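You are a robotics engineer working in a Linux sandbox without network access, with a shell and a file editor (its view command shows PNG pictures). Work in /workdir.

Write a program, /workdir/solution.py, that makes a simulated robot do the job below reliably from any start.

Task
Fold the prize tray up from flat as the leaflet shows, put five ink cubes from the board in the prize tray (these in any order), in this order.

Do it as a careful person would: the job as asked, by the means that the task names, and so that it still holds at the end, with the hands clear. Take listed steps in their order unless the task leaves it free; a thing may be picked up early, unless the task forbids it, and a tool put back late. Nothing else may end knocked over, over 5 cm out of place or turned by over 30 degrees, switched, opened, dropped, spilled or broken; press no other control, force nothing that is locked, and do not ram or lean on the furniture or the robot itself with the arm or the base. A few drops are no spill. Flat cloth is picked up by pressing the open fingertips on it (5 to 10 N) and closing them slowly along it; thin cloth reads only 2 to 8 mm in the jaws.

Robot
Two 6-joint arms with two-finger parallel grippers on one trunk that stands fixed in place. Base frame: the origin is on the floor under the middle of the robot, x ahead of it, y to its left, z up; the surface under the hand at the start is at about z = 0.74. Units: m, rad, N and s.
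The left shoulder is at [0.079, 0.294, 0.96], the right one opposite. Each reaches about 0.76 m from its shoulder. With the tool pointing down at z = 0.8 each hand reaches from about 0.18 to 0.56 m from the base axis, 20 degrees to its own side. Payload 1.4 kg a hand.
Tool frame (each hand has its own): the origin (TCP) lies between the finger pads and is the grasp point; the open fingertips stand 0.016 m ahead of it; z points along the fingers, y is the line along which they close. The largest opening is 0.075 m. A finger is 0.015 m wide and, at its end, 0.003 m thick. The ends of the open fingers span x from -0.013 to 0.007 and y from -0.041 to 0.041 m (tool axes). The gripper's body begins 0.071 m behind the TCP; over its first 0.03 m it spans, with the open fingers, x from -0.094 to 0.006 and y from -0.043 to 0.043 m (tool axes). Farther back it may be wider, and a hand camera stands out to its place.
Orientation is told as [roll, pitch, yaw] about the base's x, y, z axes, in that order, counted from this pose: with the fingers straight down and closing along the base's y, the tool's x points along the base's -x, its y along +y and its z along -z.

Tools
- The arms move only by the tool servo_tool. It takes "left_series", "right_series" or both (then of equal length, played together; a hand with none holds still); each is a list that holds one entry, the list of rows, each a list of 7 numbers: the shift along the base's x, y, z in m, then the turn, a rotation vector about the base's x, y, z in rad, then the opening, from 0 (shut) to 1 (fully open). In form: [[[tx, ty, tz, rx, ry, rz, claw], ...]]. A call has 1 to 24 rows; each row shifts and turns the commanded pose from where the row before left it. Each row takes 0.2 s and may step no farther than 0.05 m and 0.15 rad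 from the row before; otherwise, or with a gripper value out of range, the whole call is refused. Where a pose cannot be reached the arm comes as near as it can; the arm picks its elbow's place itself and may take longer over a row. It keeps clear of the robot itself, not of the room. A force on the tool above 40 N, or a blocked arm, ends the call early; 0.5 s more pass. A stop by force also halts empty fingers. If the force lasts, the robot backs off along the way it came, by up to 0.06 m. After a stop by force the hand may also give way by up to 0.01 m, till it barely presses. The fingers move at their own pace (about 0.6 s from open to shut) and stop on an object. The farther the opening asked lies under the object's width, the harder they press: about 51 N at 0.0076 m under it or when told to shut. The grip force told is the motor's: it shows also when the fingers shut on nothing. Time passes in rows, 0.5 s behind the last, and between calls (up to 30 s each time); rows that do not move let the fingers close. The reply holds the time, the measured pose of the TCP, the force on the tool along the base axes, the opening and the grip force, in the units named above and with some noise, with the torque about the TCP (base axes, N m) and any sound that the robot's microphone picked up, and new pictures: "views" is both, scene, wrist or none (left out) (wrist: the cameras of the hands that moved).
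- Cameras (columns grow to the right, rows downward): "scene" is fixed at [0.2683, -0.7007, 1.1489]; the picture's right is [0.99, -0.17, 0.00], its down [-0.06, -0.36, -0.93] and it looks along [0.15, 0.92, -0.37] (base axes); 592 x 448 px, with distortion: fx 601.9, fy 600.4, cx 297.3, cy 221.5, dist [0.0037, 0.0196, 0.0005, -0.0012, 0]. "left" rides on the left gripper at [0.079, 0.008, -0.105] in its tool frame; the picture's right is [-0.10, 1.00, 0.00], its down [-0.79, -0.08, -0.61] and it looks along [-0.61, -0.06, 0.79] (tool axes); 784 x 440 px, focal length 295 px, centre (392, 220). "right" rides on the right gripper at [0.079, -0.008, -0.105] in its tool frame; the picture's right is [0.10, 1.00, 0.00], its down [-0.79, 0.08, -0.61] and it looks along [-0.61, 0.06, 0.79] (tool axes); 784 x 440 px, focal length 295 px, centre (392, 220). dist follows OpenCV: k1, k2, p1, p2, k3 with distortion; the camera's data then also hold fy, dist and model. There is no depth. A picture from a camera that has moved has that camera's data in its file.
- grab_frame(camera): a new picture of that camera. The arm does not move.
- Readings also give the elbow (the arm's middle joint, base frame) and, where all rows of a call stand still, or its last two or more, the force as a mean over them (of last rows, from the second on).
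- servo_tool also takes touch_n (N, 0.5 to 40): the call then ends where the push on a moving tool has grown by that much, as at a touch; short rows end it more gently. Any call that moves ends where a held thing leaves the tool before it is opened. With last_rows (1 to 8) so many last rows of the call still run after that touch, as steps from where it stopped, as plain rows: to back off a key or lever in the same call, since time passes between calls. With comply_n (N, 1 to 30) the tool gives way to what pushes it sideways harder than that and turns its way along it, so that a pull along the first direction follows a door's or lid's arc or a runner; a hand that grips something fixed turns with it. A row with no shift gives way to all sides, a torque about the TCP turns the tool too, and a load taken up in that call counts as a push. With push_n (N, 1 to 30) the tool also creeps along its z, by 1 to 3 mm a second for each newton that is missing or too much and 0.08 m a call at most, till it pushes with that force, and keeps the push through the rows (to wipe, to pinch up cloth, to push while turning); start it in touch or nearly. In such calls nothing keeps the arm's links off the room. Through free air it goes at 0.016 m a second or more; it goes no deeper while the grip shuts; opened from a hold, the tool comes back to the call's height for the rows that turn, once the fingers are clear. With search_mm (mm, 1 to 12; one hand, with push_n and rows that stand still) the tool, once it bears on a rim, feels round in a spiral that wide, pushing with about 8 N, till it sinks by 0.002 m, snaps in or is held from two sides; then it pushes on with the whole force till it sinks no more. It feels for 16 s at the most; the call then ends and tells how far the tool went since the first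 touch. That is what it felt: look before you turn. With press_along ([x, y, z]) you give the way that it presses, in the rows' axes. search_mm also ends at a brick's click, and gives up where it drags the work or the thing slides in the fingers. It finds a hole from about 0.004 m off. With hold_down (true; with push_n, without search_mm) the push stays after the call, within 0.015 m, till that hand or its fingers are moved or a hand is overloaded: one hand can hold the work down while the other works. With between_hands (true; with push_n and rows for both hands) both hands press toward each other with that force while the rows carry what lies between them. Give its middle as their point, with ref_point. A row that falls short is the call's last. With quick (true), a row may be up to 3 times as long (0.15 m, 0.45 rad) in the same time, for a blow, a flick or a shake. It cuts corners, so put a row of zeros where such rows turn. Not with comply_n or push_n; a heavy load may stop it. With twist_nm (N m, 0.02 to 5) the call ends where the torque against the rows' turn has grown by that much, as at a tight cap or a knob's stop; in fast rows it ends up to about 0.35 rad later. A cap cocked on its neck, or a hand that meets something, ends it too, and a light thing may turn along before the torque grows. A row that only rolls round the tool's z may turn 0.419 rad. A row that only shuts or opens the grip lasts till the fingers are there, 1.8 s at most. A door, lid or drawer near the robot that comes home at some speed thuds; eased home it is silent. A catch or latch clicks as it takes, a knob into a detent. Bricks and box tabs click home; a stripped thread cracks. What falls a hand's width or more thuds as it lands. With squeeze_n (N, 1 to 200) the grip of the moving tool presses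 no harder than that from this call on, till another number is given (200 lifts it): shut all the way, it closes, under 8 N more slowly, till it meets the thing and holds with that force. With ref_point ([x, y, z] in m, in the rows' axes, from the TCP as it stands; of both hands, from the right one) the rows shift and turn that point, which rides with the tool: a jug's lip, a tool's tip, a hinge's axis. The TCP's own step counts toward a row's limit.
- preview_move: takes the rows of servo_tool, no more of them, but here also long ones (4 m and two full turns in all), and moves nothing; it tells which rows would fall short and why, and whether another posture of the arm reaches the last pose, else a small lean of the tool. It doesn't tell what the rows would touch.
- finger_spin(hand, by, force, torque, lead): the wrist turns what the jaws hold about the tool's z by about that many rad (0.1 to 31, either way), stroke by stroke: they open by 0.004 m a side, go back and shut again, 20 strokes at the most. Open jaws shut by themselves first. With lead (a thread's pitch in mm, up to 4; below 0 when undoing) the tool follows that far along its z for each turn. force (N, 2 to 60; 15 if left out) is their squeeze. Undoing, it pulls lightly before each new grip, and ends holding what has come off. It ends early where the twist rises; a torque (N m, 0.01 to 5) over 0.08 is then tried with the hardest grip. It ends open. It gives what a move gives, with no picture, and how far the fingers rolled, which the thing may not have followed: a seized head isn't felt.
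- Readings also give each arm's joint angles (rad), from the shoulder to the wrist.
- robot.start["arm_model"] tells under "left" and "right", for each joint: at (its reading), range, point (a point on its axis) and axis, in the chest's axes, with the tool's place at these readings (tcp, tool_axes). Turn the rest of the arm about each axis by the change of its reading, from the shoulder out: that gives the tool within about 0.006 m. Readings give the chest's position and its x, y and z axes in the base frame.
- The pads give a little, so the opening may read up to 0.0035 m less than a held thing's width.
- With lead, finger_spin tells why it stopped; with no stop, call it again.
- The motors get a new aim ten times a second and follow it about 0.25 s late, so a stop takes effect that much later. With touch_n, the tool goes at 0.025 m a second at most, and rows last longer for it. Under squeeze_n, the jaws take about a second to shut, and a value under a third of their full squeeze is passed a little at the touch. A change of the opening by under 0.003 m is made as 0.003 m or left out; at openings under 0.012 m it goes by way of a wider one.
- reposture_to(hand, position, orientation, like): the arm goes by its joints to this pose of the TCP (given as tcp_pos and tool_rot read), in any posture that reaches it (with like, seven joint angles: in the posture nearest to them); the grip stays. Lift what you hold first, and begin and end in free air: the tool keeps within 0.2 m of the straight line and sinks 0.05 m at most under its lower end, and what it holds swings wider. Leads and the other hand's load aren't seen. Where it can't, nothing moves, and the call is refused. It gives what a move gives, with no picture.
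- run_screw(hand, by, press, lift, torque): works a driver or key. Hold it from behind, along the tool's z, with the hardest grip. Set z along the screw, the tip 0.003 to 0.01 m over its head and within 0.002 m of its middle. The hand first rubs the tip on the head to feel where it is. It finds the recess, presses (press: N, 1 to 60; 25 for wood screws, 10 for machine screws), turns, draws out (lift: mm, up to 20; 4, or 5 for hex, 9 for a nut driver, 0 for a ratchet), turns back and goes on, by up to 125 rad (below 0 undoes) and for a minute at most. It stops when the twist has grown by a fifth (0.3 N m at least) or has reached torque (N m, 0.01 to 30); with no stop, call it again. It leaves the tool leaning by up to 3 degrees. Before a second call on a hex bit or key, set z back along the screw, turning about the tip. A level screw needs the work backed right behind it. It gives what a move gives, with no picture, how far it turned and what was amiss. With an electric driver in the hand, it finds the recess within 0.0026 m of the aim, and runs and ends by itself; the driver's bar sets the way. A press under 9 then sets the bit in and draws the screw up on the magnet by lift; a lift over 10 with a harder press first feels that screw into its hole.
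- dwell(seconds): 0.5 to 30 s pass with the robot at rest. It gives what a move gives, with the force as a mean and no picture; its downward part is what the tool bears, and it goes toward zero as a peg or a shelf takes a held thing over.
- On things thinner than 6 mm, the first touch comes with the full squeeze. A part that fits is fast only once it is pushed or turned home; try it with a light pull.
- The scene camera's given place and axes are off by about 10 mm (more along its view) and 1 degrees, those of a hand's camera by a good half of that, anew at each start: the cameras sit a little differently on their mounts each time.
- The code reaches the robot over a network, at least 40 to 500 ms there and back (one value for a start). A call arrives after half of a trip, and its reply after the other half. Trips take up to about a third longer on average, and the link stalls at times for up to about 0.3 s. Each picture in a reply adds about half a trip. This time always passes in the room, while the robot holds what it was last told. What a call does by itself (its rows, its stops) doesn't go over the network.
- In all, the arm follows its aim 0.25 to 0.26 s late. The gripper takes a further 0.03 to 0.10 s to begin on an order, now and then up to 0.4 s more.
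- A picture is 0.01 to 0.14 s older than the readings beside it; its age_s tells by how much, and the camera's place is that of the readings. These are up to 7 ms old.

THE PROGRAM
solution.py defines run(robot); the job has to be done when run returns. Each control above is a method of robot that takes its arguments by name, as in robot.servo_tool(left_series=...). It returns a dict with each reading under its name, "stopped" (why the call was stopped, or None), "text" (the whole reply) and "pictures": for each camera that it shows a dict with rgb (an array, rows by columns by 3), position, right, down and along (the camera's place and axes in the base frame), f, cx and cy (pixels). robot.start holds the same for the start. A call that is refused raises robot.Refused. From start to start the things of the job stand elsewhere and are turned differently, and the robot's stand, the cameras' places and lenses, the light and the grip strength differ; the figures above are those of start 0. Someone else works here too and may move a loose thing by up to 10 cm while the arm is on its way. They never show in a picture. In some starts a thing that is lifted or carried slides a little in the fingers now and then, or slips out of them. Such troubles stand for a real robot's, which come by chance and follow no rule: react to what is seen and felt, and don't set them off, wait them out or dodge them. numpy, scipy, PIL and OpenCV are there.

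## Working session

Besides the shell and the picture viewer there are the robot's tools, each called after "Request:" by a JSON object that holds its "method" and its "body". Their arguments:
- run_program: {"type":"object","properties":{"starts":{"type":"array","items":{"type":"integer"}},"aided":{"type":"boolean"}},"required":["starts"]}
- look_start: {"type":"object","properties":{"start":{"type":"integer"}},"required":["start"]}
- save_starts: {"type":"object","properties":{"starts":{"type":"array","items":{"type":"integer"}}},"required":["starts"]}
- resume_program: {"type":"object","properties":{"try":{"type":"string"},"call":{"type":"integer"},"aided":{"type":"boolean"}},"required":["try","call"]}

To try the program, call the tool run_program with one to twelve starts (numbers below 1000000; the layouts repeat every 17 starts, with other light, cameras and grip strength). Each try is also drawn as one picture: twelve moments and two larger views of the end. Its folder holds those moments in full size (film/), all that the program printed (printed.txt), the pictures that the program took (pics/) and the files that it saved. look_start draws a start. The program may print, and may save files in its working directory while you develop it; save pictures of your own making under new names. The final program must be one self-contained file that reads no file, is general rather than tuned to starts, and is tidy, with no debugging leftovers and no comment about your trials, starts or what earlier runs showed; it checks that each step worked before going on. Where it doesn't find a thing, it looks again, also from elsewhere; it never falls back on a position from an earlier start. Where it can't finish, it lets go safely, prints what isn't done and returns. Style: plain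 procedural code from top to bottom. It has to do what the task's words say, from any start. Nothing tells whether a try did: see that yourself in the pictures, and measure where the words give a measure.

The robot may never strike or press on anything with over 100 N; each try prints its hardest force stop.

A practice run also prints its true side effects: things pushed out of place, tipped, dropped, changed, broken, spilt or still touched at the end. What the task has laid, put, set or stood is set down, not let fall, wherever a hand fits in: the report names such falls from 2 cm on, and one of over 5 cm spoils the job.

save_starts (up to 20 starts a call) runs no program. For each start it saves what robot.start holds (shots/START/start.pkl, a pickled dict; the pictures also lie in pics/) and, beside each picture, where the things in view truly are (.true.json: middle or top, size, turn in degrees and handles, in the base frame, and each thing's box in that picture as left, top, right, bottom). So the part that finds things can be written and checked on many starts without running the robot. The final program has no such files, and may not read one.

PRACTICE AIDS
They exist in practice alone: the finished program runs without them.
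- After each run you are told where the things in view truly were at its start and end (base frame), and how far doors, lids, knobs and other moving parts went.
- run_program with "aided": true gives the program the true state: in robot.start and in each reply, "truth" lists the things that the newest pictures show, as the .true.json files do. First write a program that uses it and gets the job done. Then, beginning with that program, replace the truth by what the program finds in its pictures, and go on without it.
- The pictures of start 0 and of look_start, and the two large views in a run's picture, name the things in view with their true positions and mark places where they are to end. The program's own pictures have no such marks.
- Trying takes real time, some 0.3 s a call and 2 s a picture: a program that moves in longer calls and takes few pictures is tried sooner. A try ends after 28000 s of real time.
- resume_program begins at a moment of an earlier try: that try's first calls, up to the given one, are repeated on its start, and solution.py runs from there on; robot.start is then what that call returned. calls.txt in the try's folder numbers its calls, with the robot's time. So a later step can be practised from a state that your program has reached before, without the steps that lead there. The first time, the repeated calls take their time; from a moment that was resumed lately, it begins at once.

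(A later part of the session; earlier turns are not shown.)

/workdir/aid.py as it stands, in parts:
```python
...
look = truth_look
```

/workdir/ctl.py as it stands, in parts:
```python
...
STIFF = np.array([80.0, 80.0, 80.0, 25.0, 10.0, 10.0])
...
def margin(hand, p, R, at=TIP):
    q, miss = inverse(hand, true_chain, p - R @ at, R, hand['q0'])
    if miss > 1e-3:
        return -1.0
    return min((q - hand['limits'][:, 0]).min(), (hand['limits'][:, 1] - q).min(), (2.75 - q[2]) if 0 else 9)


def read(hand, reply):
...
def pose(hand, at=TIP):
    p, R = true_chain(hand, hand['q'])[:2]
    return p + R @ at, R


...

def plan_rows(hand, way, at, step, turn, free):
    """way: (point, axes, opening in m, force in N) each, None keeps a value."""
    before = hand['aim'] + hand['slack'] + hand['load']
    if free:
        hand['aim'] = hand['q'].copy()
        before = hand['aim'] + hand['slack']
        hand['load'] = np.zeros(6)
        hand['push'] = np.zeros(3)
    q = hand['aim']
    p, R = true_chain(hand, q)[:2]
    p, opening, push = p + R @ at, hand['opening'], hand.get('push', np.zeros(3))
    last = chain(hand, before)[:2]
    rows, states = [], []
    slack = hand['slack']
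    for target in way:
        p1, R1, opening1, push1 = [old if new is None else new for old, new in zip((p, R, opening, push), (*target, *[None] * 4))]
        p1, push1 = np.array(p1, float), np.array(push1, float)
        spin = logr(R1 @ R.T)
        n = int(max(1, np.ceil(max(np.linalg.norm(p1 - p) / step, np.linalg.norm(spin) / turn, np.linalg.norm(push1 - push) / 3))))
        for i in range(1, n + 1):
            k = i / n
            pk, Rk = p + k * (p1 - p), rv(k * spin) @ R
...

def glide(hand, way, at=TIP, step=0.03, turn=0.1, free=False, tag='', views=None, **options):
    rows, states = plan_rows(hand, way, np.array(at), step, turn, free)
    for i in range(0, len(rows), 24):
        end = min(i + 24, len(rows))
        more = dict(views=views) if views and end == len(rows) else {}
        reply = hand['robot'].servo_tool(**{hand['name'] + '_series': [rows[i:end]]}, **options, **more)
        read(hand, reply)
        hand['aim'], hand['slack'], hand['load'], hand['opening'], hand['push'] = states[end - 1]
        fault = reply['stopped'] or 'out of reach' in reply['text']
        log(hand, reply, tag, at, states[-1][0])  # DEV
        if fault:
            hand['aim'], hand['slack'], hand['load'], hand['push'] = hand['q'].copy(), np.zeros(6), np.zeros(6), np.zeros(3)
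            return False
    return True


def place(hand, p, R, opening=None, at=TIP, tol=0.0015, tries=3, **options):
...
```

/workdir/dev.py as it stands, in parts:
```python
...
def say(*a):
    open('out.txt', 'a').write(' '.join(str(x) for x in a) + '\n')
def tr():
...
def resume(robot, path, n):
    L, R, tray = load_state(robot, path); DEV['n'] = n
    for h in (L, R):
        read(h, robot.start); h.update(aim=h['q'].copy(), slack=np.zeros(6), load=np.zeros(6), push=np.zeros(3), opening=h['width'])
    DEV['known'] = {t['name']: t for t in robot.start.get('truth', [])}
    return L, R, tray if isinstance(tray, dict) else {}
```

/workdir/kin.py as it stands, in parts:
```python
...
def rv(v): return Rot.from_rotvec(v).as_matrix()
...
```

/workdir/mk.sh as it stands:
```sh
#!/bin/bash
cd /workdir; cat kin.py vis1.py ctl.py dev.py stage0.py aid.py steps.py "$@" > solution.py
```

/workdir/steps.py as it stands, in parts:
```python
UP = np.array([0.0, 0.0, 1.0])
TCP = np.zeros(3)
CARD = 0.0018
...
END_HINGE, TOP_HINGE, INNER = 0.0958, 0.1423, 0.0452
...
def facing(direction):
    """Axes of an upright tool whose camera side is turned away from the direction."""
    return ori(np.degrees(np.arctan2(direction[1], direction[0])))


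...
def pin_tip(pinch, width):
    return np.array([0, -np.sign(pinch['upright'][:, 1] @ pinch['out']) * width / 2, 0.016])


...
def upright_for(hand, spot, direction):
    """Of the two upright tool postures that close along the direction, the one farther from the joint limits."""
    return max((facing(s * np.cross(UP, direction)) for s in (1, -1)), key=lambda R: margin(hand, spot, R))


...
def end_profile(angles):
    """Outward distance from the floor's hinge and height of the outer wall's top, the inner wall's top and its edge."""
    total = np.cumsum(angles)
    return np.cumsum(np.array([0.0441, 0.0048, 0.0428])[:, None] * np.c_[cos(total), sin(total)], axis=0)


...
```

```bash
cd /workdir && cat vis1.py show.py last.sh
```

```text
import numpy as np, cv2
from scipy.ndimage import map_coordinates
MOUNT = {'left': (np.array([0.079, 0.008, -0.105]), np.array([[-0.0976, 0.9952, 0], [-0.7871, -0.0772, -0.612], [-0.609, -0.0597, 0.7909]]).T),
         'right': (np.array([0.079, -0.008, -0.105]), np.array([[0.0976, 0.9952, 0], [-0.7871, 0.0772, -0.612], [-0.609, 0.0597, 0.7909]]).T)}
def project(pic, Pc):
    z = np.maximum(Pc[..., 2:], 1e-3)
    return Pc[..., :2] / z * pic['f'] + [pic['cx'] - 0.5, pic['cy'] - 0.5]
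def sample(img, uv):
    return cv2.remap(img, uv[..., 0].astype(np.float32), uv[..., 1].astype(np.float32), cv2.INTER_LINEAR, borderMode=cv2.BORDER_REPLICATE)
def along(poly, step, trim=0.0):
    """points, tangents along an open polyline"""
    P = []; T = []
    for a, b in zip(poly[:-1], poly[1:]):
        L = np.linalg.norm(b - a); n = max(1, int((L - 2 * trim) / step))
        for i in range(n):
            P.append(a + (b - a) / L * (trim + (i + 0.5) / n * (L - 2 * trim))); T.append((b - a) / L)
    return np.array(P), np.array(T)
def find_edges(feat, uv, nrm, reach):
    """offset along nrm of the strongest rise of feat, and its strength"""
    s = np.arange(-reach - 2, reach + 2.01, 0.5)
    prof = sample(feat, uv[:, None] + s[None, :, None] * nrm[:, None])
    g = prof[:, 4:] - prof[:, :-4]; s = s[2:-2]
    k = np.argmax(g[:, 1:-1] * (1 - 0.3 * (s[1:-1] / (reach + 1)) ** 2), 1) + 1; i = np.arange(len(k))
    a, b, c = g[i, k - 1], g[i, k], g[i, k + 1]
    d = np.clip(0.5 * (a - c) / np.minimum(a - 2 * b + c, -1e-6), -1, 1)
    return s[k] + 0.5 * d, b
def solve(resid, x, sigma, x0, scale=1.0, iters=3):
    for it in range(iters):
        r = resid(x); Jm = np.stack([(resid(x + np.eye(len(x))[i] * sigma[i] * 1e-3) - r) / 1e-3 for i in range(len(x))], 1)
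        w = 1 / (1 + (r / scale) ** 2)
        H = Jm.T @ (Jm * w[:, None]) + np.eye(len(x))
        x = x - sigma * np.linalg.solve(H, Jm.T @ (w * r) + (x - x0) / sigma)
    return x, resid(x), H
FINGER = np.array([[-45, 0, -39.5], [-7.35, 0, 16], [6, 0, 16], [6, 2.5, 16], [6, 7.07, -10.6], [8.7, 18.3, -45]]) / 1000
def calibrate_mount(h, pic, width):
    P = []; T = []
    for s in (-1, 1):
        po = (FINGER + [0, width / 2, 0]) * [1, s, 1]
        for a, b, n in zip(po[:-1], po[1:], (12, 3, 2, 6, 12)):
            for i in range(n):
                k = (i + 0.5) / n
                P.append(a + (b - a) * (0.2 + 0.6 * k if n < 7 else 0.05 + 0.9 * k)); T.append((b - a) * s / np.linalg.norm(b - a))
    P = np.array(P); T = np.array(T)
    f = np.log(cv2.GaussianBlur(pic['rgb'].max(2).astype(np.float32), (0, 0), 0.7) + 15)
    see = lambda x, Q: project(pic, (Q - MOUNT[h][0] - x[:3]) @ (rv(x[3:]) @ MOUNT[h][1]))
    x = np.zeros(6); sig = np.array([.0045] * 3 + [.006] * 3)
    for reach in (28, 15, 8, 5, 3, 2, 2):
        uv = see(x, P); t = see(x, P + T * 1e-4) - uv; t /= np.linalg.norm(t, axis=1)[:, None]
        n = np.c_[t[:, 1], -t[:, 0]]
        d, st = find_edges(f, uv, n, reach); ok = st > 0.2; tg = uv + d[:, None] * n
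        x, r, H = solve(lambda x: ((see(x, P) - tg) * n).sum(1)[ok] / 0.5, x, sig, np.zeros(6), scale=max(1, reach / 2))
    return MOUNT[h][0] + x[:3], rv(x[3:]) @ MOUNT[h][1], np.sum(np.abs(r) < 1.5) / len(P)
def tealness(pic):
    im = cv2.GaussianBlur(pic['rgb'].astype(np.float32), (0, 0), 0.7)
    return (np.minimum(im[..., 1], im[..., 2] * 1.1) - im[..., 0]) / (im[..., 1] + im[..., 0] + 20), im.max(2)
QUARTER = np.array([[0, 187.5], [58, 187.5], [61, 140], [64.5, 140], [65.3, 149], [69, 153.3], [90, 153.3], [103.3, 128], [105.7, 94.5], [107.2, 94.5], [107.2, 0]]) / 1000
OUTLINE = np.vstack([QUARTER[1:-1], QUARTER[-2:0:-1] * [1, -1], QUARTER[1:-1] * [-1, -1], QUARTER[-2:0:-1] * [-1, 1]])
def flat_fit(pic, c, Rc, reaches=(14, 8, 5, 3, 2, 2)):
    """camera place c and axes Rc in the tray frame, refined on the flat blank's outline"""
    te, br = tealness(pic)
    po = np.c_[np.vstack([OUTLINE, OUTLINE[:1]]), np.full(len(OUTLINE) + 1, 0.0015)]
    P, T = along(po, 0.004, 0.001); N = np.c_[-T[:, 1], T[:, 0], 0 * T[:, 0]]
    see = lambda x, Q: project(pic, (Q - c - x[:3]) @ (rv(x[3:]) @ Rc))
    x = np.zeros(6); sig = np.array([.03] * 3 + [.1] * 3)
    for reach in reaches:
        uv = see(x, P); t = see(x, P + T * 1e-4) - uv; t /= np.linalg.norm(t, axis=1)[:, None] + 1e-12
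        n = np.c_[t[:, 1], -t[:, 0]]; n *= np.sign(((see(x, P + N * 1e-4) - uv) * n).sum(1))[:, None]
        d, st = find_edges(-te, uv, n, reach); tg = uv + d[:, None] * n
        o = tg + 3 * n; i = tg - 3 * n
        ok = (st > 0.07) & (sample(te, i[None])[0] > 0.15) & (sample(te, o[None])[0] < 0.13) & (sample(br, o[None])[0] > 0.8 * sample(br, i[None])[0])
        ok &= (uv > 4).all(1) & (uv < [779, 435]).all(1)
        x, r, H = solve(lambda x: ((see(x, P) - tg) * n).sum(1)[ok] / 0.5, x, sig, np.zeros(6), scale=max(1, reach / 2))
    return c + x[:3], rv(x[3:]) @ Rc, int(np.sum(np.abs(r) < 2)), np.median(np.abs(r)) * 0.5, np.linalg.inv(H) * np.outer(sig, sig)
def flat_search(pic, c, Rc, x0=0.1, x1=0.7, y0=-0.25, y1=0.6, yaws=range(-90, 90, 4)):
    """blank's (x, y, yaw) in the frame of c, Rc with the table at z = 0"""
    te, br = tealness(pic); res = 0.004
    X, Y = np.meshgrid(np.arange(x0 - 0.2, x1 + 0.2, res), np.arange(y0 - 0.2, y1 + 0.2, res), indexing='ij')
    Pc = (np.stack([X, Y, 0 * X], -1) - c) @ Rc; uv = project(pic, Pc)
    ok = (Pc[..., 2] > 0.02) & (uv > 0).all(-1) & (uv < [783, 439]).all(-1)
    t = sample(te, uv); b = sample(br, uv)
    m = np.where(t > 0.17, 1.0, np.where(b > 80, -1.0, 0.0)).astype(np.float32) * ok
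    best = (-1e9,)
    for yaw in yaws:
        Q = OUTLINE @ rv([0, 0, np.radians(yaw)])[:2, :2].T / res + 52
        k = np.zeros((105, 105), np.uint8); cv2.fillPoly(k, [(Q[:, ::-1] * 16).round().astype(np.int32)], 1, shift=4)
        k = 2.0 * k - cv2.dilate(k, np.ones((9, 9), np.uint8))
        s = cv2.matchTemplate(m, k.astype(np.float32), cv2.TM_CCORR)
        i, j = np.unravel_index(np.argmax(s), s.shape)
        if s[i, j] > best[0]: best = (s[i, j], X[i + 52, 0], Y[0, j + 52], yaw)
    return best
def cam_axes(pic): return np.array([pic['right'], pic['down'], pic['along']], float).T
def ortho(R):
    U, _, V = np.linalg.svd(R); return U @ V
import sys,glob,cv2,numpy as np
# show.py run cam[,cam] [first last] -> v/a.png
run=glob.glob('/workdir/runs/'+sys.argv[1]+'*')[0]; cams=sys.argv[2].split(',')
sel=[int(a) for a in sys.argv[3].split(',')] if len(sys.argv)>3 and sys.argv[3]!='all' else None
cols=int(sys.argv[4]) if len(sys.argv)>4 else 3
ims=[]
for f in sorted(glob.glob(run+'/pics/*.png')):
    n,c=f.split('/')[-1][:-4].split('_')[:2]
    if c in cams and (sel is None or int(n) in sel):
        im=cv2.imread(f); im=(255*(im/255.)**0.8).astype(np.uint8)
        if im.shape[1]!=784: im=cv2.copyMakeBorder(im[:440],0,max(0,440-im.shape[0]),0,784-im.shape[1],0)
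        cv2.putText(im,n+c,(5,20),0,0.7,(0,0,255),2); ims.append(im)
while len(ims)%cols: ims.append(ims[0]*0)
im=np.vstack([np.hstack(ims[i:i+cols]) for i in range(0,len(ims),cols)])
s=min(1,1600/im.shape[1],1600/im.shape[0])
cv2.imwrite('/workdir/v/a.png',cv2.resize(im,None,fx=s,fy=s,interpolation=cv2.INTER_AREA))
#!/bin/bash
cd /workdir; d=$(ls -d runs/* | sort -t/ -k2 -n | tail -1); echo $d; cut -c1-${2:-230} $d/out.txt | tail -${1:-60}; tail -1 $d/calls.txt
```

```bash
cd /workdir && cat runs/032_start3/out.txt | cut -c1-190 | tail -70; ls runs/032_start3 runs/032_start3/pics | tail -20
```

```text
338 closed l at -9,155,17 e 0,2,1 F 0,1,16 w67.2  | 277,127,83 bw:78 fw:77 rbe:81 rfe:79 
339 rolled 28 w63.4 l at -9,141,30 e -0,-1,-3 F -1,4,18 w55.8  | 276,125,83 bw:80 fw:85 rbe:96 rfe:124 riw:10 
== end 277,123,83 bw:81 fw:82 rbe:81 rfe:79 riw:8 
347 closed l at -7,155,18 e 0,1,1 F 2,2,16 w65.1  | 277,125,83 bw:81 fw:82 rbe:81 rfe:79 riw:8 
348 rolled 28 w60.2 l at -10,138,29 e -3,-3,-3 F 0,5,13 w51.9  | 281,118,86 bw:82 fw:90 rbe:89 rfe:116 riw:33 rwt:12 
== end 281,110,86 bw:82 fw:82 rbe:81 rfe:79 riw:12 
355 closed l at -10,155,18 e 0,2,1 F 0,3,16 w64.5  | 281,112,86 bw:82 fw:82 rbe:81 rfe:79 riw:12 
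356 rolled 28 w58.8 l at -12,139,29 e -3,-1,-3 F 0,3,6 w48.6  | 285,105,88 bw:83 fw:90 rbe:88 rfe:111 riw:40 rwt:10 
== end 284,100,88 bw:83 fw:82 rbe:81 rfe:79 riw:16 
363 closed l at -10,154,17 e 0,1,1 F 3,2,16 w64.8  | 285,102,88 bw:83 fw:82 rbe:81 rfe:79 riw:16 
364 rolled 28 w57.9 l at -14,140,29 e -4,1,-2 F -0,3,16 w49.5  | 285,99,89 bw:84 fw:91 rbe:91 rfe:113 riw:47 rwt:10 
== end 285,92,88 bw:83 fw:82 rbe:81 rfe:79 riw:19 
372 closed l at -7,154,17 e 0,2,0 F 1,3,19 w64.8  | 285,95,88 bw:83 fw:82 rbe:81 rfe:79 riw:20 
373 rolled 28 w56.8 l at -12,137,28 e -5,-1,-2 F -2,6,13 w48.9  | 287,90,90 bw:83 fw:91 rbe:90 rfe:117 riw:51 rwt:10 
== end 287,82,89 bw:83 fw:82 rbe:81 rfe:79 riw:22 
381 closed l at -7,151,18 e 0,0,1 F 2,2,18 w65.1  | 287,83,89 bw:83 fw:82 rbe:81 rfe:79 riw:24 
382 rolled 28 w55.7 l at -10,130,27 e -3,-5,-4 F -4,3,15 w42.9  | 287,83,89 bw:84 fw:92 rbe:99 rfe:130 riw:76 rwt:10 
== end 287,82,89 bw:83 fw:82 rbe:81 rfe:79 riw:38 
389 closed l at -10,146,17 e 0,1,0 F 3,1,14 w63.9  | 288,85,89 bw:83 fw:82 rbe:82 rfe:83 riw:40 
390 rolled 22 w49.2 l at -11,128,25 e -1,-2,-2 F 1,-0,2 w37.8 stopped in row 4 (left hand): the held thing left the tool; the comman | 288,86,89 bw:83 fw:88 rbe:100 rfe:120 riw:88 rwt:10 
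== end 287,84,89 bw:83 fw:82 rbe:82 rfe:79 riw:46 
398 folded 148 in32.9 w22.2 roll28.0 l at -13,140,21 e -3,28,-1 F 2,-1,1 w58.2 stopped in row 4 (left hand): the force on the tool passed its limit a | 293,81,87 bw:83 fw:91 rbe:85 rfe:78 ri
   roll 4.9 inset 30.4
== end 292,79,87 bw:83 fw:82 rbe:81 rfe:79 riw:46 
406 folded 156 in31.8 w18.7 roll28.0 l at -17,115,23 e -5,3,1 F -2,5,19 w18.3  | 302,76,90 bw:83 fw:92 rbe:107 rfe:105 riw:112 rwt:7 
   roll 28.9 inset 27.9
== end 304,73,89 bw:82 fw:82 rbe:82 rfe:79 riw:61 
413 folded 164 in31.2 w15.0 roll28.0 l at -14,115,21 e -4,5,0 F -1,5,17 w15.0  | 305,72,90 bw:83 fw:92 rbe:101 rfe:126 riw:130 rwt:4 
   roll 29.4 inset 25.8
== end 306,62,89 bw:83 fw:82 rbe:81 rfe:79 riw:71 
420 closed l at -13,123,18 e -0,5,1 F 2,4,21 w62.7  | 306,63,89 bw:83 fw:82 rbe:81 rfe:79 riw:74 
421 rolled 44 w57.5 l at -9,96,29 e 4,-5,-6 F 2,2,12 w45.9  | 306,64,89 bw:83 fw:63 rbe:81 rfe:79 riw:116 row:5 rwt:6 
== end 305,64,89 bw:83 fw:64 rbe:81 rfe:79 riw:71 
428 closed l at -14,123,17 e 0,5,0 F 2,4,22 w62.1  | 305,65,89 bw:83 fw:65 rbe:81 rfe:79 riw:73 
429 rolled 44 w57.0 l at -15,94,28 e -1,-7,-7 F 1,1,15 w44.1  | 305,65,89 bw:83 fw:65 rbe:81 rfe:79 riw:119 row:6 rwt:6 
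== end 305,66,89 bw:83 fw:65 rbe:81 rfe:79 riw:71 
436 closed l at -14,121,17 e 0,3,0 F -1,4,21 w59.4  | 305,66,89 bw:83 fw:65 rbe:81 rfe:79 riw:76 
437 rolled 44 w55.4 l at -15,92,28 e -2,-7,-7 F 1,2,15 w43.2  | 305,66,89 bw:83 fw:65 rbe:81 rfe:79 riw:120 row:6 rwt:6 
== end 305,66,89 bw:83 fw:65 rbe:81 rfe:79 riw:71 
445 closed l at -11,123,17 e -0,4,0 F 1,4,20 w61.5  | 305,67,89 bw:83 fw:65 rbe:81 rfe:78 riw:74 
446 rolled 44 w56.6 l at -13,94,28 e -1,-7,-7 F 1,2,15 w42.9  | 305,67,89 bw:83 fw:62 rbe:81 rfe:78 riw:119 row:5 rwt:7 
== end 305,68,89 bw:83 fw:65 rbe:81 rfe:78 riw:71 
454 closed l at -14,123,17 e -0,4,0 F 1,4,20 w59.1  | 305,68,89 bw:83 fw:65 rbe:81 rfe:78 riw:75 
455 rolled 44 w55.2 l at -16,99,30 e -2,-2,-5 F 1,3,13 w45.0  | 305,68,89 bw:83 fw:65 rbe:81 rfe:81 riw:96 row:45 rwt:9 
== end 305,68,89 bw:83 fw:65 rbe:81 rfe:79 riw:71 row:20 
463 closed l at -12,111,17 e -0,2,0 F -2,2,20 w65.7  | 305,70,89 bw:83 fw:65 rbe:81 rfe:79 riw:71 row:19 
464 rolled 44 w51.8 l at -15,85,29 e -2,0,-5 F 0,2,14 w45.3  | 304,70,89 bw:80 fw:63 rbe:88 rfe:91 riw:65 row:84 
== end 305,70,89 bw:80 fw:65 rbe:81 rfe:79 riw:67 row:42 
482_left.json
482_left.png
483_scene.json
483_scene.png
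490_left.json
490_left.png
491_scene.json
491_scene.png
499_left.json
499_left.png
500_scene.json
500_scene.png
508_left.json
508_left.png
509_scene.json
509_scene.png
517_left.json
517_left.png
518_scene.json
518_scene.png
```

View /workdir/start0/pics/000_scene.png

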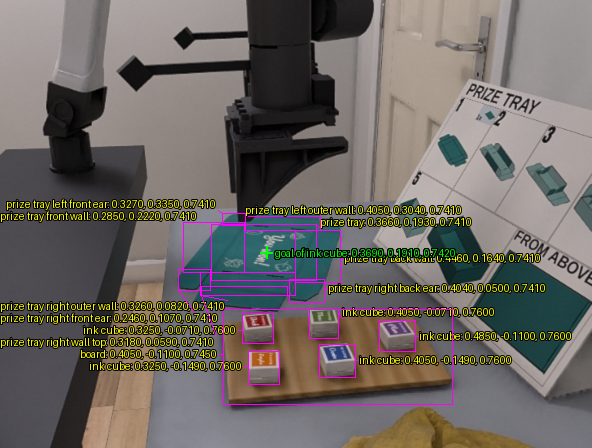

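```bash
cd /workdir && python3 show.py 032 left,scene 463,464,508,509,517,518 2; ls runs/032_start3/pics | grep png | tr '\n' ' '; tail -5 runs/032_start3/calls.txt; cat runs/032_start3/printed.txt | tail
```

```text
382_scene.png 383_left.png 384_scene.png 392_left.png 393_scene.png 401_left.png 402_scene.png 409_left.png 410_scene.png 417_left.png 418_scene.png 426_left.png 427_scene.png 435_left.png 436_scene.png 443_left.png 444_scene.png 451_left.png 452_scene.png 459_left.png 460_scene.png 466_left.png 467_scene.png 474_left.png 475_scene.png 482_left.png 483_scene.png 490_left.png 491_scene.png 499_left.png 500_scene.png 508_left.png 509_scene.png 517_left.png 518_scene.png 463 754.8 s servo_tool
464 756.9 s servo_tool
465 760.4 s servo_tool
466 760.7 s grab_frame
467 761.1 s grab_frame
```

View /workdir/v/a.png

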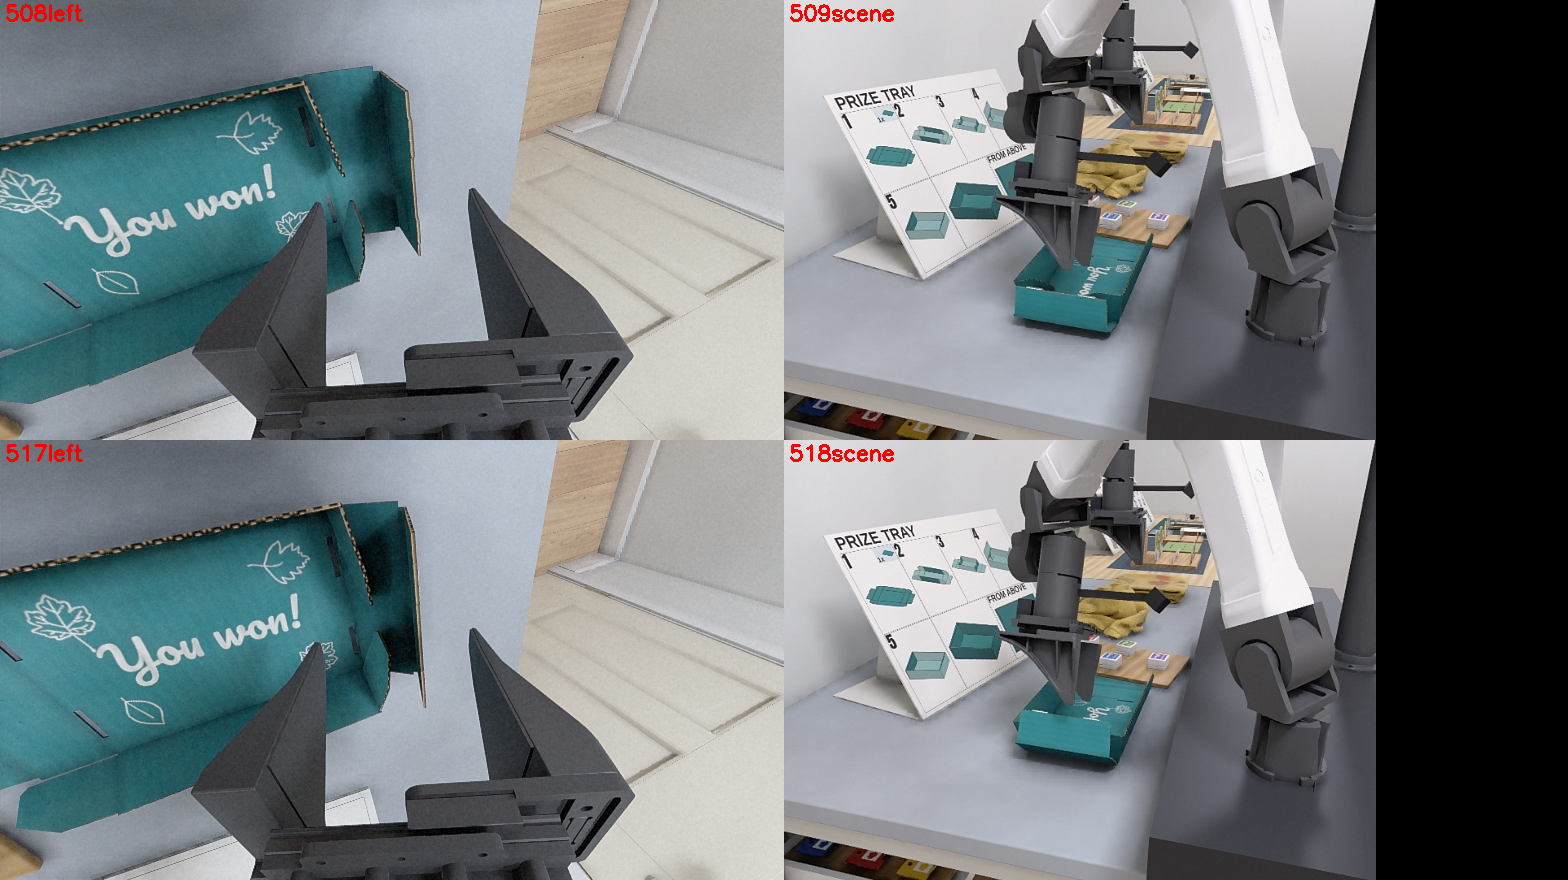

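```bash
cd /workdir && python3 - <<'E'
s=open('ctl.py').read()
s=s.replace("""        hand['push'] = np.zeros(3)
    q = hand['aim']
""","""        hand['push'] = np.zeros(3)
    bias = np.zeros(6)
    if follow:
        hand['aim'], hand['push'] = hand['q'].copy(), np.zeros(3)
        bias = np.clip(before - hand['q'] - hand['slack'], -0.12, 0.12)
    q = hand['aim']
""").replace("def plan_rows(hand, way, at, step, turn, free):","def plan_rows(hand, way, at, step, turn, free, follow):")
s=s.replace("/ STIFF\n","/ STIFF + bias\n").replace("free=False, tag=''","free=False, follow=False, tag=''").replace("step, turn, free)\n","step, turn, free, follow)\n")
open('ctl.py','w').write(s)
E
cat > e6.py <<'E'
def hold_floor(hand, tray, end, press=15):
    out = end * tray['T'][:, 1]
    spot = tray['c'] - 0.045 * out + UP * CARD
    leans = [rv(np.cross(out, UP) * np.radians(a)) @ facing(s * np.cross(UP, out)) for a in (20, 28, 36) for s in (1, -1)]
    R = next(R for R in leans if margin(hand, spot, R) > 0.1 and margin(hand, spot + UP * 0.07, R) > 0.05)
    glide(hand, [(spot + UP * 0.09, R, 0.0), ()], free=True, squeeze_n=200)
    place(hand, spot + UP * 0.008, R, tries=2)
    return glide(hand, [(spot,), (None, None, None, -press * UP)], step=0.005, tag='hold')


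def sweep(hand, tray, end, lean):
    out = end * tray['T'][:, 1]
    hinge = tray['c'] + out * END_HINGE
    upright = upright_for(hand, hinge + UP * 0.03, out)
    pinch = dict(out=out, upright=upright)
    edge = end_profile(tray['end'][end])[2]
    def finger(s, h, lean, width):
        R = rv(np.cross(UP, out) * np.radians(lean)) @ upright
        return hinge + out * s + UP * h - R @ pin_tip(pinch, width), R, width
    start = finger(edge[0] + 0.012, 0.007, lean, 0)
    glide(hand, [(np.r_[pose(hand, TCP)[0][:2], 0.86],), (start[0] + UP * 0.1, *start[1:]), (start[0] + UP * 0.02,)], TCP, free=True, squeeze_n=200)
    place(hand, *start, TCP, tries=2, tag='start')
    for s, h, l, w in ((edge[0] * 1000 - 12, 8, lean, 0), (68, 22, lean, 0), (58, 42, lean, 0), (40, 60, lean, 0), (18, 70, 20, 0), (-5, 70, 10, 20), (-22, 62, 5, 50), (-31, 50, 0, 60), (-32, 38, 0, 50), (-27, 27, 0, 32), (-18, 18, 0, 22), (-10, 14, 0, 12), (-6, 12, 0, 0)):
        glide(hand, [finger(s / 1000, h / 1000, l, w / 1000), ()], TCP, step=0.008, follow=True, tag='sweep %d %d' % (s, h), views='both')
        tip = pose(hand, pin_tip(pinch, hand['width']))[0] - hinge
        say('    tip %.0f %.0f' % (tip @ out * 1000, tip[2] * 1000))
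    glide(hand, [(None, None, 0.03), ()], TCP, free=True)
    glide(hand, [(pose(hand, TCP)[0] + UP * 0.07,)], TCP, tag='away')


def exp(robot):
    L, R, tray = resume(robot, '/workdir/runs/031_start3/up.pkl', 385)
    look(L, tray); say(tr())
    hold_floor(R, tray, 1)
    sweep(L, tray, 1, 25)
    look(L, tray); say(tr())
E
./mk.sh e6.py; sed -n 380,388p runs/032_start3/calls.txt
```

```text
380 618.4 s servo_tool
381 619.9 s servo_tool
382 621.9 s servo_tool
383 625.5 s servo_tool
384 625.6 s grab_frame
385 625.9 s grab_frame
386 627.5 s servo_tool
387 628.7 s servo_tool
388 631.2 s servo_tool
```

Request:
{"method": "resume_program", "body": {"try": "032_start3", "call": 385, "aided": true}}

```text
start 3: the program ran to its end; ended at 662 s after 25 calls; force stops 0; side effects: prize tray is still touched; picture: runs/033_start3/film.png
truly, at the start (base frame, m): prize tray middle [0.371, 0.154, 0.741], turned 85.0 degrees; ink cube middle [0.402, -0.154, 0.76], turned 73.0 degrees; prize tray inside top [0.367, 0.154, 0.742], turned 85.0 degrees; ink cube middle [0.308, -0.213, 0.76], turned 74.0 degrees; ink cube middle [0.324, -0.137, 0.76], turned 80.0 degrees; ink cube middle [0.238, -0.158, 0.76], turned 82.0 degrees; ink cube middle [0.386, -0.23, 0.76], turned 81.0 degrees; prize tray left back ear middle [0.276, 0.041, 0.741], turned to 0.0 degrees (shut 90.0, open 0.0); board middle [0.316, -0.175, 0.745], turned 78.0 degrees; prize tray left outer wall middle [0.36, 0.036, 0.741], turned to 0.0 degrees (shut 90.0, open 0.0); prize tray left wall top middle [0.358, 0.012, 0.741], turned to 0.0 degrees (shut 90.0, open 0.0); prize tray left inner wall middle [0.356, -0.012, 0.741], turned to 0.0 degrees (shut 90.0, open 0.0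); prize tray back wall middle [0.286, 0.162, 0.741], turned to 0.0 degrees (shut 90.0, open 0.0); leaf-stamped t-shirt middle [0.398, -0.406, 0.77], its own corners (two of the hem, then the upper outer ends) [[0.417, -0.358, 0.742], [0.412, -0.423, 0.741], [0.415, -0.49, 0.741], [0.359, -0.344, 0.741]], the middle of its top edge [0.387, -0.459, 0.767], 21% lying open; prize tray left front ear middle [0.443, 0.026, 0.741], turned to 0.0 degrees (shut 90.0, open 0.0); prize tray front wall middle [0.456, 0.146, 0.741], turned to 0.0 degrees (shut 90.0, open 0.0)
truly, at the end (base frame, m): prize tray middle [0.288, 0.082, 0.741], turned 89.0 degrees; ink cube middle [0.401, -0.154, 0.76], turned 75.0 degrees; prize tray inside top [0.284, 0.082, 0.742], turned 89.0 degrees; ink cube middle [0.308, -0.216, 0.76], turned 75.0 degrees; ink cube middle [0.323, -0.14, 0.76], turned 81.0 degrees; ink cube middle [0.237, -0.164, 0.76], turned 83.0 degrees; ink cube middle [0.387, -0.231, 0.76], turned 83.0 degrees; prize tray left outer wall middle [0.285, -0.036, 0.741], turned to 0.0 degrees (shut 90.0, open 0.0); prize tray right front ear middle [0.329, 0.18, 0.765], turned to 78.9 degrees (shut 90.0, open 0.0); prize tray back wall middle [0.221, 0.083, 0.763], turned to 82.3 degrees (shut 90.0, open 0.0); prize tray front wall middle [0.354, 0.081, 0.763], turned to 82.0 degrees (shut 90.0, open 0.0); prize tray right back ear middle [0.25, 0.18, 0.765], turned to 81.3 degrees (shut 90.0, open 0.0); prize tray left wall top middle [0.285, -0.06, 0.741], turned to -0.0 degrees (shut 90.0, open 0.0); prize tray left back ear middle [0.219, -0.038, 0.761], turned to -0.8 degrees (shut 90.0, open 0.0); prize tray left front ear middle [0.353, -0.04, 0.761], turned to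 -2.3 degrees (shut 90.0, open 0.0); prize tray right outer wall middle [0.29, 0.2, 0.741], turned to 1.1 degrees (shut 90.0, open 0.0)
truly, parts that move: prize tray left back ear turns from 90 (shut) to 0 (open) degrees: 0 at the start, -0.8 to 0 on the way, -0.8 at the end; prize tray left outer wall turns from 90 (shut) to 0 (open) degrees: 0 at the start, 0 to 0.1 on the way, 0 at the end; prize tray left wall top turns from 90 (shut) to 0 (open) degrees: 0 at the start, -0.1 to 0 on the way, -0 at the end; prize tray left inner wall turns from 90 (shut) to 0 (open) degrees: 0 at the start, 0 to 0 on the way, 0 at the end; prize tray back wall turns from 90 (shut) to 0 (open) degrees: 0 at the start, 0 to 83.9 on the way, 82.3 at the end; prize tray left front ear turns from 90 (shut) to 0 (open) degrees: 0 at the start, -2.3 to 0 on the way, -2.3 at the end; prize tray front wall turns from 90 (shut) to 0 (open) degrees: 0 at the start, 0 to 92.2 on the way, 82 at the end; prize tray right front ear turns from 90 (shut) to 0 (open) degrees: 78.9 at the start, 78.7 to 129.9 on the way, 78.9 at the end
```

```bash
cd /workdir && ./last.sh 200 200
```

```text
runs/033_start3
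287,82,89 bw:83 fw:82 rbe:81 rfe:79 riw:38 
391 hold r at -2,-47,1 e -2,-2,-1 F 1,-0,18 w0.0  right hand out of reach, approached as far as the arm can: row 7 (row 7: the arm would meet the robot's body; short by 0.006 m and 0.017 rad) | 287,82
393 start l at -0,197,22 e -1,0,1 F 1,1,2 w0.0  | 287,82,89 bw:83 fw:82 riw:38 rbe:? rfe:? 
394 sweep 70 8 l at 1,179,24 e 1,6,2 F 2,6,2 w0.0  | 287,82,89 bw:83 fw:82 rbe:81 rfe:79 riw:42 
    tip 77 9
395 sweep 68 22 l at 0,168,34 e 0,-3,-3 F 2,2,-2 w0.0  | 287,82,89 bw:83 fw:82 rbe:81 rfe:79 riw:56 rwt:5 
    tip 65 19
396 sweep 58 42 l at 0,159,55 e 0,-2,-1 F -1,0,-2 w0.0  | 287,82,89 bw:83 fw:82 rbe:81 rfe:79 riw:55 row:13 rwt:6 
    tip 56 41
397 sweep 40 60 l at 1,142,75 e 1,-1,0 F -1,1,-1 w0.0  | 288,82,89 bw:83 fw:82 rbe:81 rfe:79 riw:38 
    tip 39 61
398 sweep 18 70 l at -1,118,85 e -1,-2,0 F -1,1,-2 w0.0  | 288,82,89 bw:83 fw:82 rbe:81 rfe:79 riw:38 
    tip 16 70
399 sweep -5 70 l at 1,104,84 e 1,0,0 F -3,2,0 w20.1  | 288,82,89 bw:83 fw:82 rbe:81 rfe:79 riw:38 
    tip -5 70
400 sweep -22 62 l at -1,101,76 e -1,1,0 F -3,2,0 w49.8  | 288,82,89 bw:83 fw:82 rbe:81 rfe:79 riw:38 
    tip -21 62
401 sweep -31 50 l at 0,95,66 e 0,0,-0 F -3,1,0 w59.7  | 288,82,89 bw:83 fw:82 rbe:81 rfe:79 riw:38 
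    tip -31 50
402 sweep -32 38 l at 0,88,54 e 0,-1,0 F 1,0,2 w49.8  | 288,82,89 bw:83 fw:82 rbe:81 rfe:79 riw:38 
    tip -33 38
403 sweep -27 27 l at -1,85,43 e -1,1,0 F 0,1,1 w32.1  | 288,82,89 bw:83 fw:83 rbe:81 rfe:79 riw:38 
    tip -27 27
404 sweep -18 18 l at -5,90,35 e -5,2,1 F -1,-2,2 w22.2  | 288,82,89 bw:83 fw:92 rbe:82 rfe:80 riw:38 
    tip -16 19
405 sweep -10 14 l at -6,92,34 e -6,0,4 F 0,-0,7 w12.3  | 288,82,89 bw:83 fw:92 rbe:86 rfe:83 riw:38 
    tip -10 18
406 sweep -6 12 l at -6,92,34 e -6,2,6 F -1,1,13 w0.9  | 288,82,89 bw:83 fw:92 rbe:90 rfe:87 riw:38 
    tip -4 18
408 away l at 12,76,93 e 17,-5,-11 F -0,0,-4 w30.0  | 288,82,89 bw:82 fw:82 rbe:81 rfe:79 riw:? 
288,82,89 bw:82 fw:82 rbe:81 rfe:79 riw:? 
410 661.8 s grab_frame
```

```bash
cd /workdir && python3 - <<'E'
s=open('e6.py').read()
s=s.replace("(68, 22, lean, 0), (58, 42, lean, 0), (40, 60, lean, 0), (18, 70, 20, 0), (-5, 70, 10, 20), (-22, 62, 5, 50), (-31, 50, 0, 60),","(58, 12, lean, 0), (47, 23, lean, 0), (36, 35, lean, 0), (23, 44, 20, 0), (8, 51, 15, 0), (-8, 54, 10, 20), (-22, 53, 5, 50), (-30, 46, 0, 60),")
open('e6.py','w').write(s)
E
./mk.sh e6.py
```

```text
(no output)
```

Request:
{"method": "resume_program", "body": {"try": "032_start3", "call": 385, "aided": true}}

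```text
start 3: the program ran to its end; ended at 663 s after 26 calls; force stops 0; side effects: prize tray is still touched; picture: runs/034_start3/film.png
truly, at the start (base frame, m): prize tray middle [0.371, 0.154, 0.741], turned 85.0 degrees; ink cube middle [0.402, -0.154, 0.76], turned 73.0 degrees; prize tray inside top [0.367, 0.154, 0.742], turned 85.0 degrees; ink cube middle [0.308, -0.213, 0.76], turned 74.0 degrees; ink cube middle [0.324, -0.137, 0.76], turned 80.0 degrees; ink cube middle [0.238, -0.158, 0.76], turned 82.0 degrees; ink cube middle [0.386, -0.23, 0.76], turned 81.0 degrees; prize tray left back ear middle [0.276, 0.041, 0.741], turned to 0.0 degrees (shut 90.0, open 0.0); board middle [0.316, -0.175, 0.745], turned 78.0 degrees; prize tray left outer wall middle [0.36, 0.036, 0.741], turned to 0.0 degrees (shut 90.0, open 0.0); prize tray left wall top middle [0.358, 0.012, 0.741], turned to 0.0 degrees (shut 90.0, open 0.0); prize tray left inner wall middle [0.356, -0.012, 0.741], turned to 0.0 degrees (shut 90.0, open 0.0); prize tray back wall middle [0.286, 0.162, 0.741], turned to 0.0 degrees (shut 90.0, open 0.0); leaf-stamped t-shirt middle [0.398, -0.406, 0.77], its own corners (two of the hem, then the upper outer ends) [[0.417, -0.358, 0.742], [0.412, -0.423, 0.741], [0.415, -0.49, 0.741], [0.359, -0.344, 0.741]], the middle of its top edge [0.387, -0.459, 0.767], 21% lying open; prize tray left front ear middle [0.443, 0.026, 0.741], turned to 0.0 degrees (shut 90.0, open 0.0); prize tray front wall middle [0.456, 0.146, 0.741], turned to 0.0 degrees (shut 90.0, open 0.0)
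truly, at the end (base frame, m): prize tray middle [0.288, 0.082, 0.741], turned 89.0 degrees; ink cube middle [0.401, -0.154, 0.76], turned 75.0 degrees; prize tray inside top [0.284, 0.082, 0.742], turned 89.0 degrees; ink cube middle [0.308, -0.216, 0.76], turned 75.0 degrees; ink cube middle [0.323, -0.14, 0.76], turned 81.0 degrees; ink cube middle [0.237, -0.164, 0.76], turned 83.0 degrees; ink cube middle [0.387, -0.231, 0.76], turned 83.0 degrees; prize tray left outer wall middle [0.285, -0.036, 0.741], turned to 0.1 degrees (shut 90.0, open 0.0); prize tray back wall middle [0.222, 0.083, 0.763], turned to 83.2 degrees (shut 90.0, open 0.0); prize tray front wall middle [0.354, 0.08, 0.763], turned to 81.9 degrees (shut 90.0, open 0.0); prize tray left wall top middle [0.285, -0.06, 0.741], turned to -0.1 degrees (shut 90.0, open 0.0); prize tray right back ear middle [0.249, 0.188, 0.764], turned to 65.0 degrees (shut 90.0, open 0.0); prize tray right front ear middle [0.331, 0.185, 0.765], turned to 67.8 degrees (shut 90.0, open 0.0); prize tray left back ear middle [0.219, -0.038, 0.761], turned to -0.8 degrees (shut 90.0, open 0.0); prize tray left front ear middle [0.353, -0.041, 0.761], turned to -2.3 degrees (shut 90.0, open 0.0); prize tray right outer wall middle [0.29, 0.2, 0.741], turned to 0.0 degrees (shut 90.0, open 0.0)
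truly, parts that move: prize tray left back ear turns from 90 (shut) to 0 (open) degrees: 0 at the start, -0.8 to 0 on the way, -0.8 at the end; prize tray left outer wall turns from 90 (shut) to 0 (open) degrees: 0 at the start, 0 to 0.1 on the way, 0.1 at the end; prize tray left wall top turns from 90 (shut) to 0 (open) degrees: 0 at the start, -0.1 to 0 on the way, -0.1 at the end; prize tray left inner wall turns from 90 (shut) to 0 (open) degrees: 0 at the start, 0 to 0 on the way, 0 at the end; prize tray back wall turns from 90 (shut) to 0 (open) degrees: 0 at the start, 0 to 91.7 on the way, 83.2 at the end; prize tray left front ear turns from 90 (shut) to 0 (open) degrees: 0 at the start, -2.3 to 0 on the way, -2.3 at the end; prize tray front wall turns from 90 (shut) to 0 (open) degrees: 0 at the start, 0 to 91.8 on the way, 81.9 at the end; prize tray right inner wall turns from 90 (shut) to 0 (open) degrees: 37.7 at the start, 37.7 to 112.2 on the way, 59.7 at the end
```

```bash
cd /workdir && ./last.sh 200 170
```

```text
runs/034_start3
287,82,89 bw:83 fw:82 rbe:81 rfe:79 riw:38 
391 hold r at -2,-47,1 e -2,-2,-1 F 1,-1,21 w0.0  | 287,82,89 bw:83 fw:82 rbe:81 rfe:79 riw:38 
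393 start l at -0,197,22 e -0,0,0 F 1,1,3 w0.0  | 287,82,89 bw:83 fw:82 riw:38 rbe:? rfe:? 
394 sweep 70 8 l at 1,179,25 e 1,6,2 F 2,6,1 w0.0  | 287,82,89 bw:83 fw:82 rbe:81 rfe:79 riw:42 
    tip 76 10
395 sweep 58 12 l at 1,171,31 e 1,10,4 F 0,11,10 w0.0  | 287,82,89 bw:83 fw:82 rbe:81 rfe:79 riw:55 
    tip 69 16
396 sweep 47 23 l at 0,142,35 e 0,-8,-2 F 0,3,3 w0.0  | 288,82,89 bw:83 fw:82 rbe:81 rfe:79 riw:107 row:4 rwt:12 
    tip 39 21
397 sweep 36 35 l at -0,136,42 e -0,-2,-7 F -1,2,-1 w0.0  | 288,82,89 bw:83 fw:82 rbe:81 rfe:79 riw:112 row:9 rwt:9 
    tip 33 28
398 sweep 23 44 l at -1,119,61 e -1,-5,2 F -0,0,-2 w0.0  | 288,82,89 bw:83 fw:82 rbe:81 rfe:79 riw:60 
    tip 18 46
399 sweep 8 51 l at -1,107,67 e -1,-1,0 F 0,1,-2 w0.0  | 288,82,89 bw:83 fw:82 rbe:81 rfe:79 riw:60 
    tip 7 51
400 sweep -8 54 l at 0,100,68 e 0,0,0 F -3,1,1 w20.1  | 288,82,89 bw:83 fw:82 rbe:81 rfe:79 riw:60 
    tip -8 54
401 sweep -22 53 l at -1,100,67 e -1,0,-0 F -3,1,0 w50.1  | 288,82,89 bw:83 fw:82 rbe:81 rfe:79 riw:60 
    tip -22 53
402 sweep -30 46 l at -0,96,63 e -0,0,1 F -2,2,0 w60.0  | 288,82,89 bw:83 fw:82 rbe:81 rfe:79 riw:60 
    tip -30 47
403 sweep -32 38 l at 0,90,54 e 0,1,-0 F -2,2,-0 w50.4  | 288,82,89 bw:83 fw:82 rbe:81 rfe:79 riw:60 
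    tip -31 37
404 sweep -27 27 l at -0,84,45 e -0,-0,2 F 1,1,3 w32.4  | 288,82,89 bw:83 fw:83 rbe:81 rfe:79 riw:60 
    tip -28 29
405 sweep -18 18 l at -1,100,38 e -1,11,4 F 1,2,6 w21.9  | 288,82,89 bw:90 fw:90 rbe:70 rfe:68 riw:60 
    tip -6 21
406 sweep -10 14 l at -1,105,36 e -1,13,6 F 2,5,13 w12.3  | 288,82,89 bw:92 fw:92 rbe:68 rfe:66 riw:60 
    tip 4 19
407 sweep -6 12 l at -5,77,19 e -5,-13,-9 F 1,1,3 w0.0  | 288,82,89 bw:83 fw:82 rbe:65 rfe:68 riw:60 
    tip -20 3
409 away l at -1,49,91 e 4,-14,1 F 0,0,-1 w30.0  | 288,82,89 bw:83 fw:82 rbe:65 rfe:68 riw:? 
288,82,89 bw:83 fw:82 rbe:65 rfe:68 riw:? 
411 662.9 s grab_frame
```

```bash
cd /workdir && python3 - <<'E'
s=open('e6.py').read()
s=s.replace("start = finger(edge[0] + 0.012, 0.007, lean, 0)","start = finger(0.052, 0.03, lean, 0)")
s=s.replace("(edge[0] * 1000 - 12, 8, lean, 0), (58, 12, lean, 0), (47, 23, lean, 0), (36, 35, lean, 0), (23, 44, 20, 0), (8, 51, 15, 0), (-8, 54, 10, 20),","(35, 32, lean, 0), (20, 40, lean, 0), (6, 48, lean, 0), (-8, 54, 10, 20),")
s=s.replace("385","467").replace("sweep(L, tray, 1, 25)","sweep(L, tray, 1, 15)")
open('e6.py','w').write(s)
E
./mk.sh e6.py
```

```text
(no output)
```

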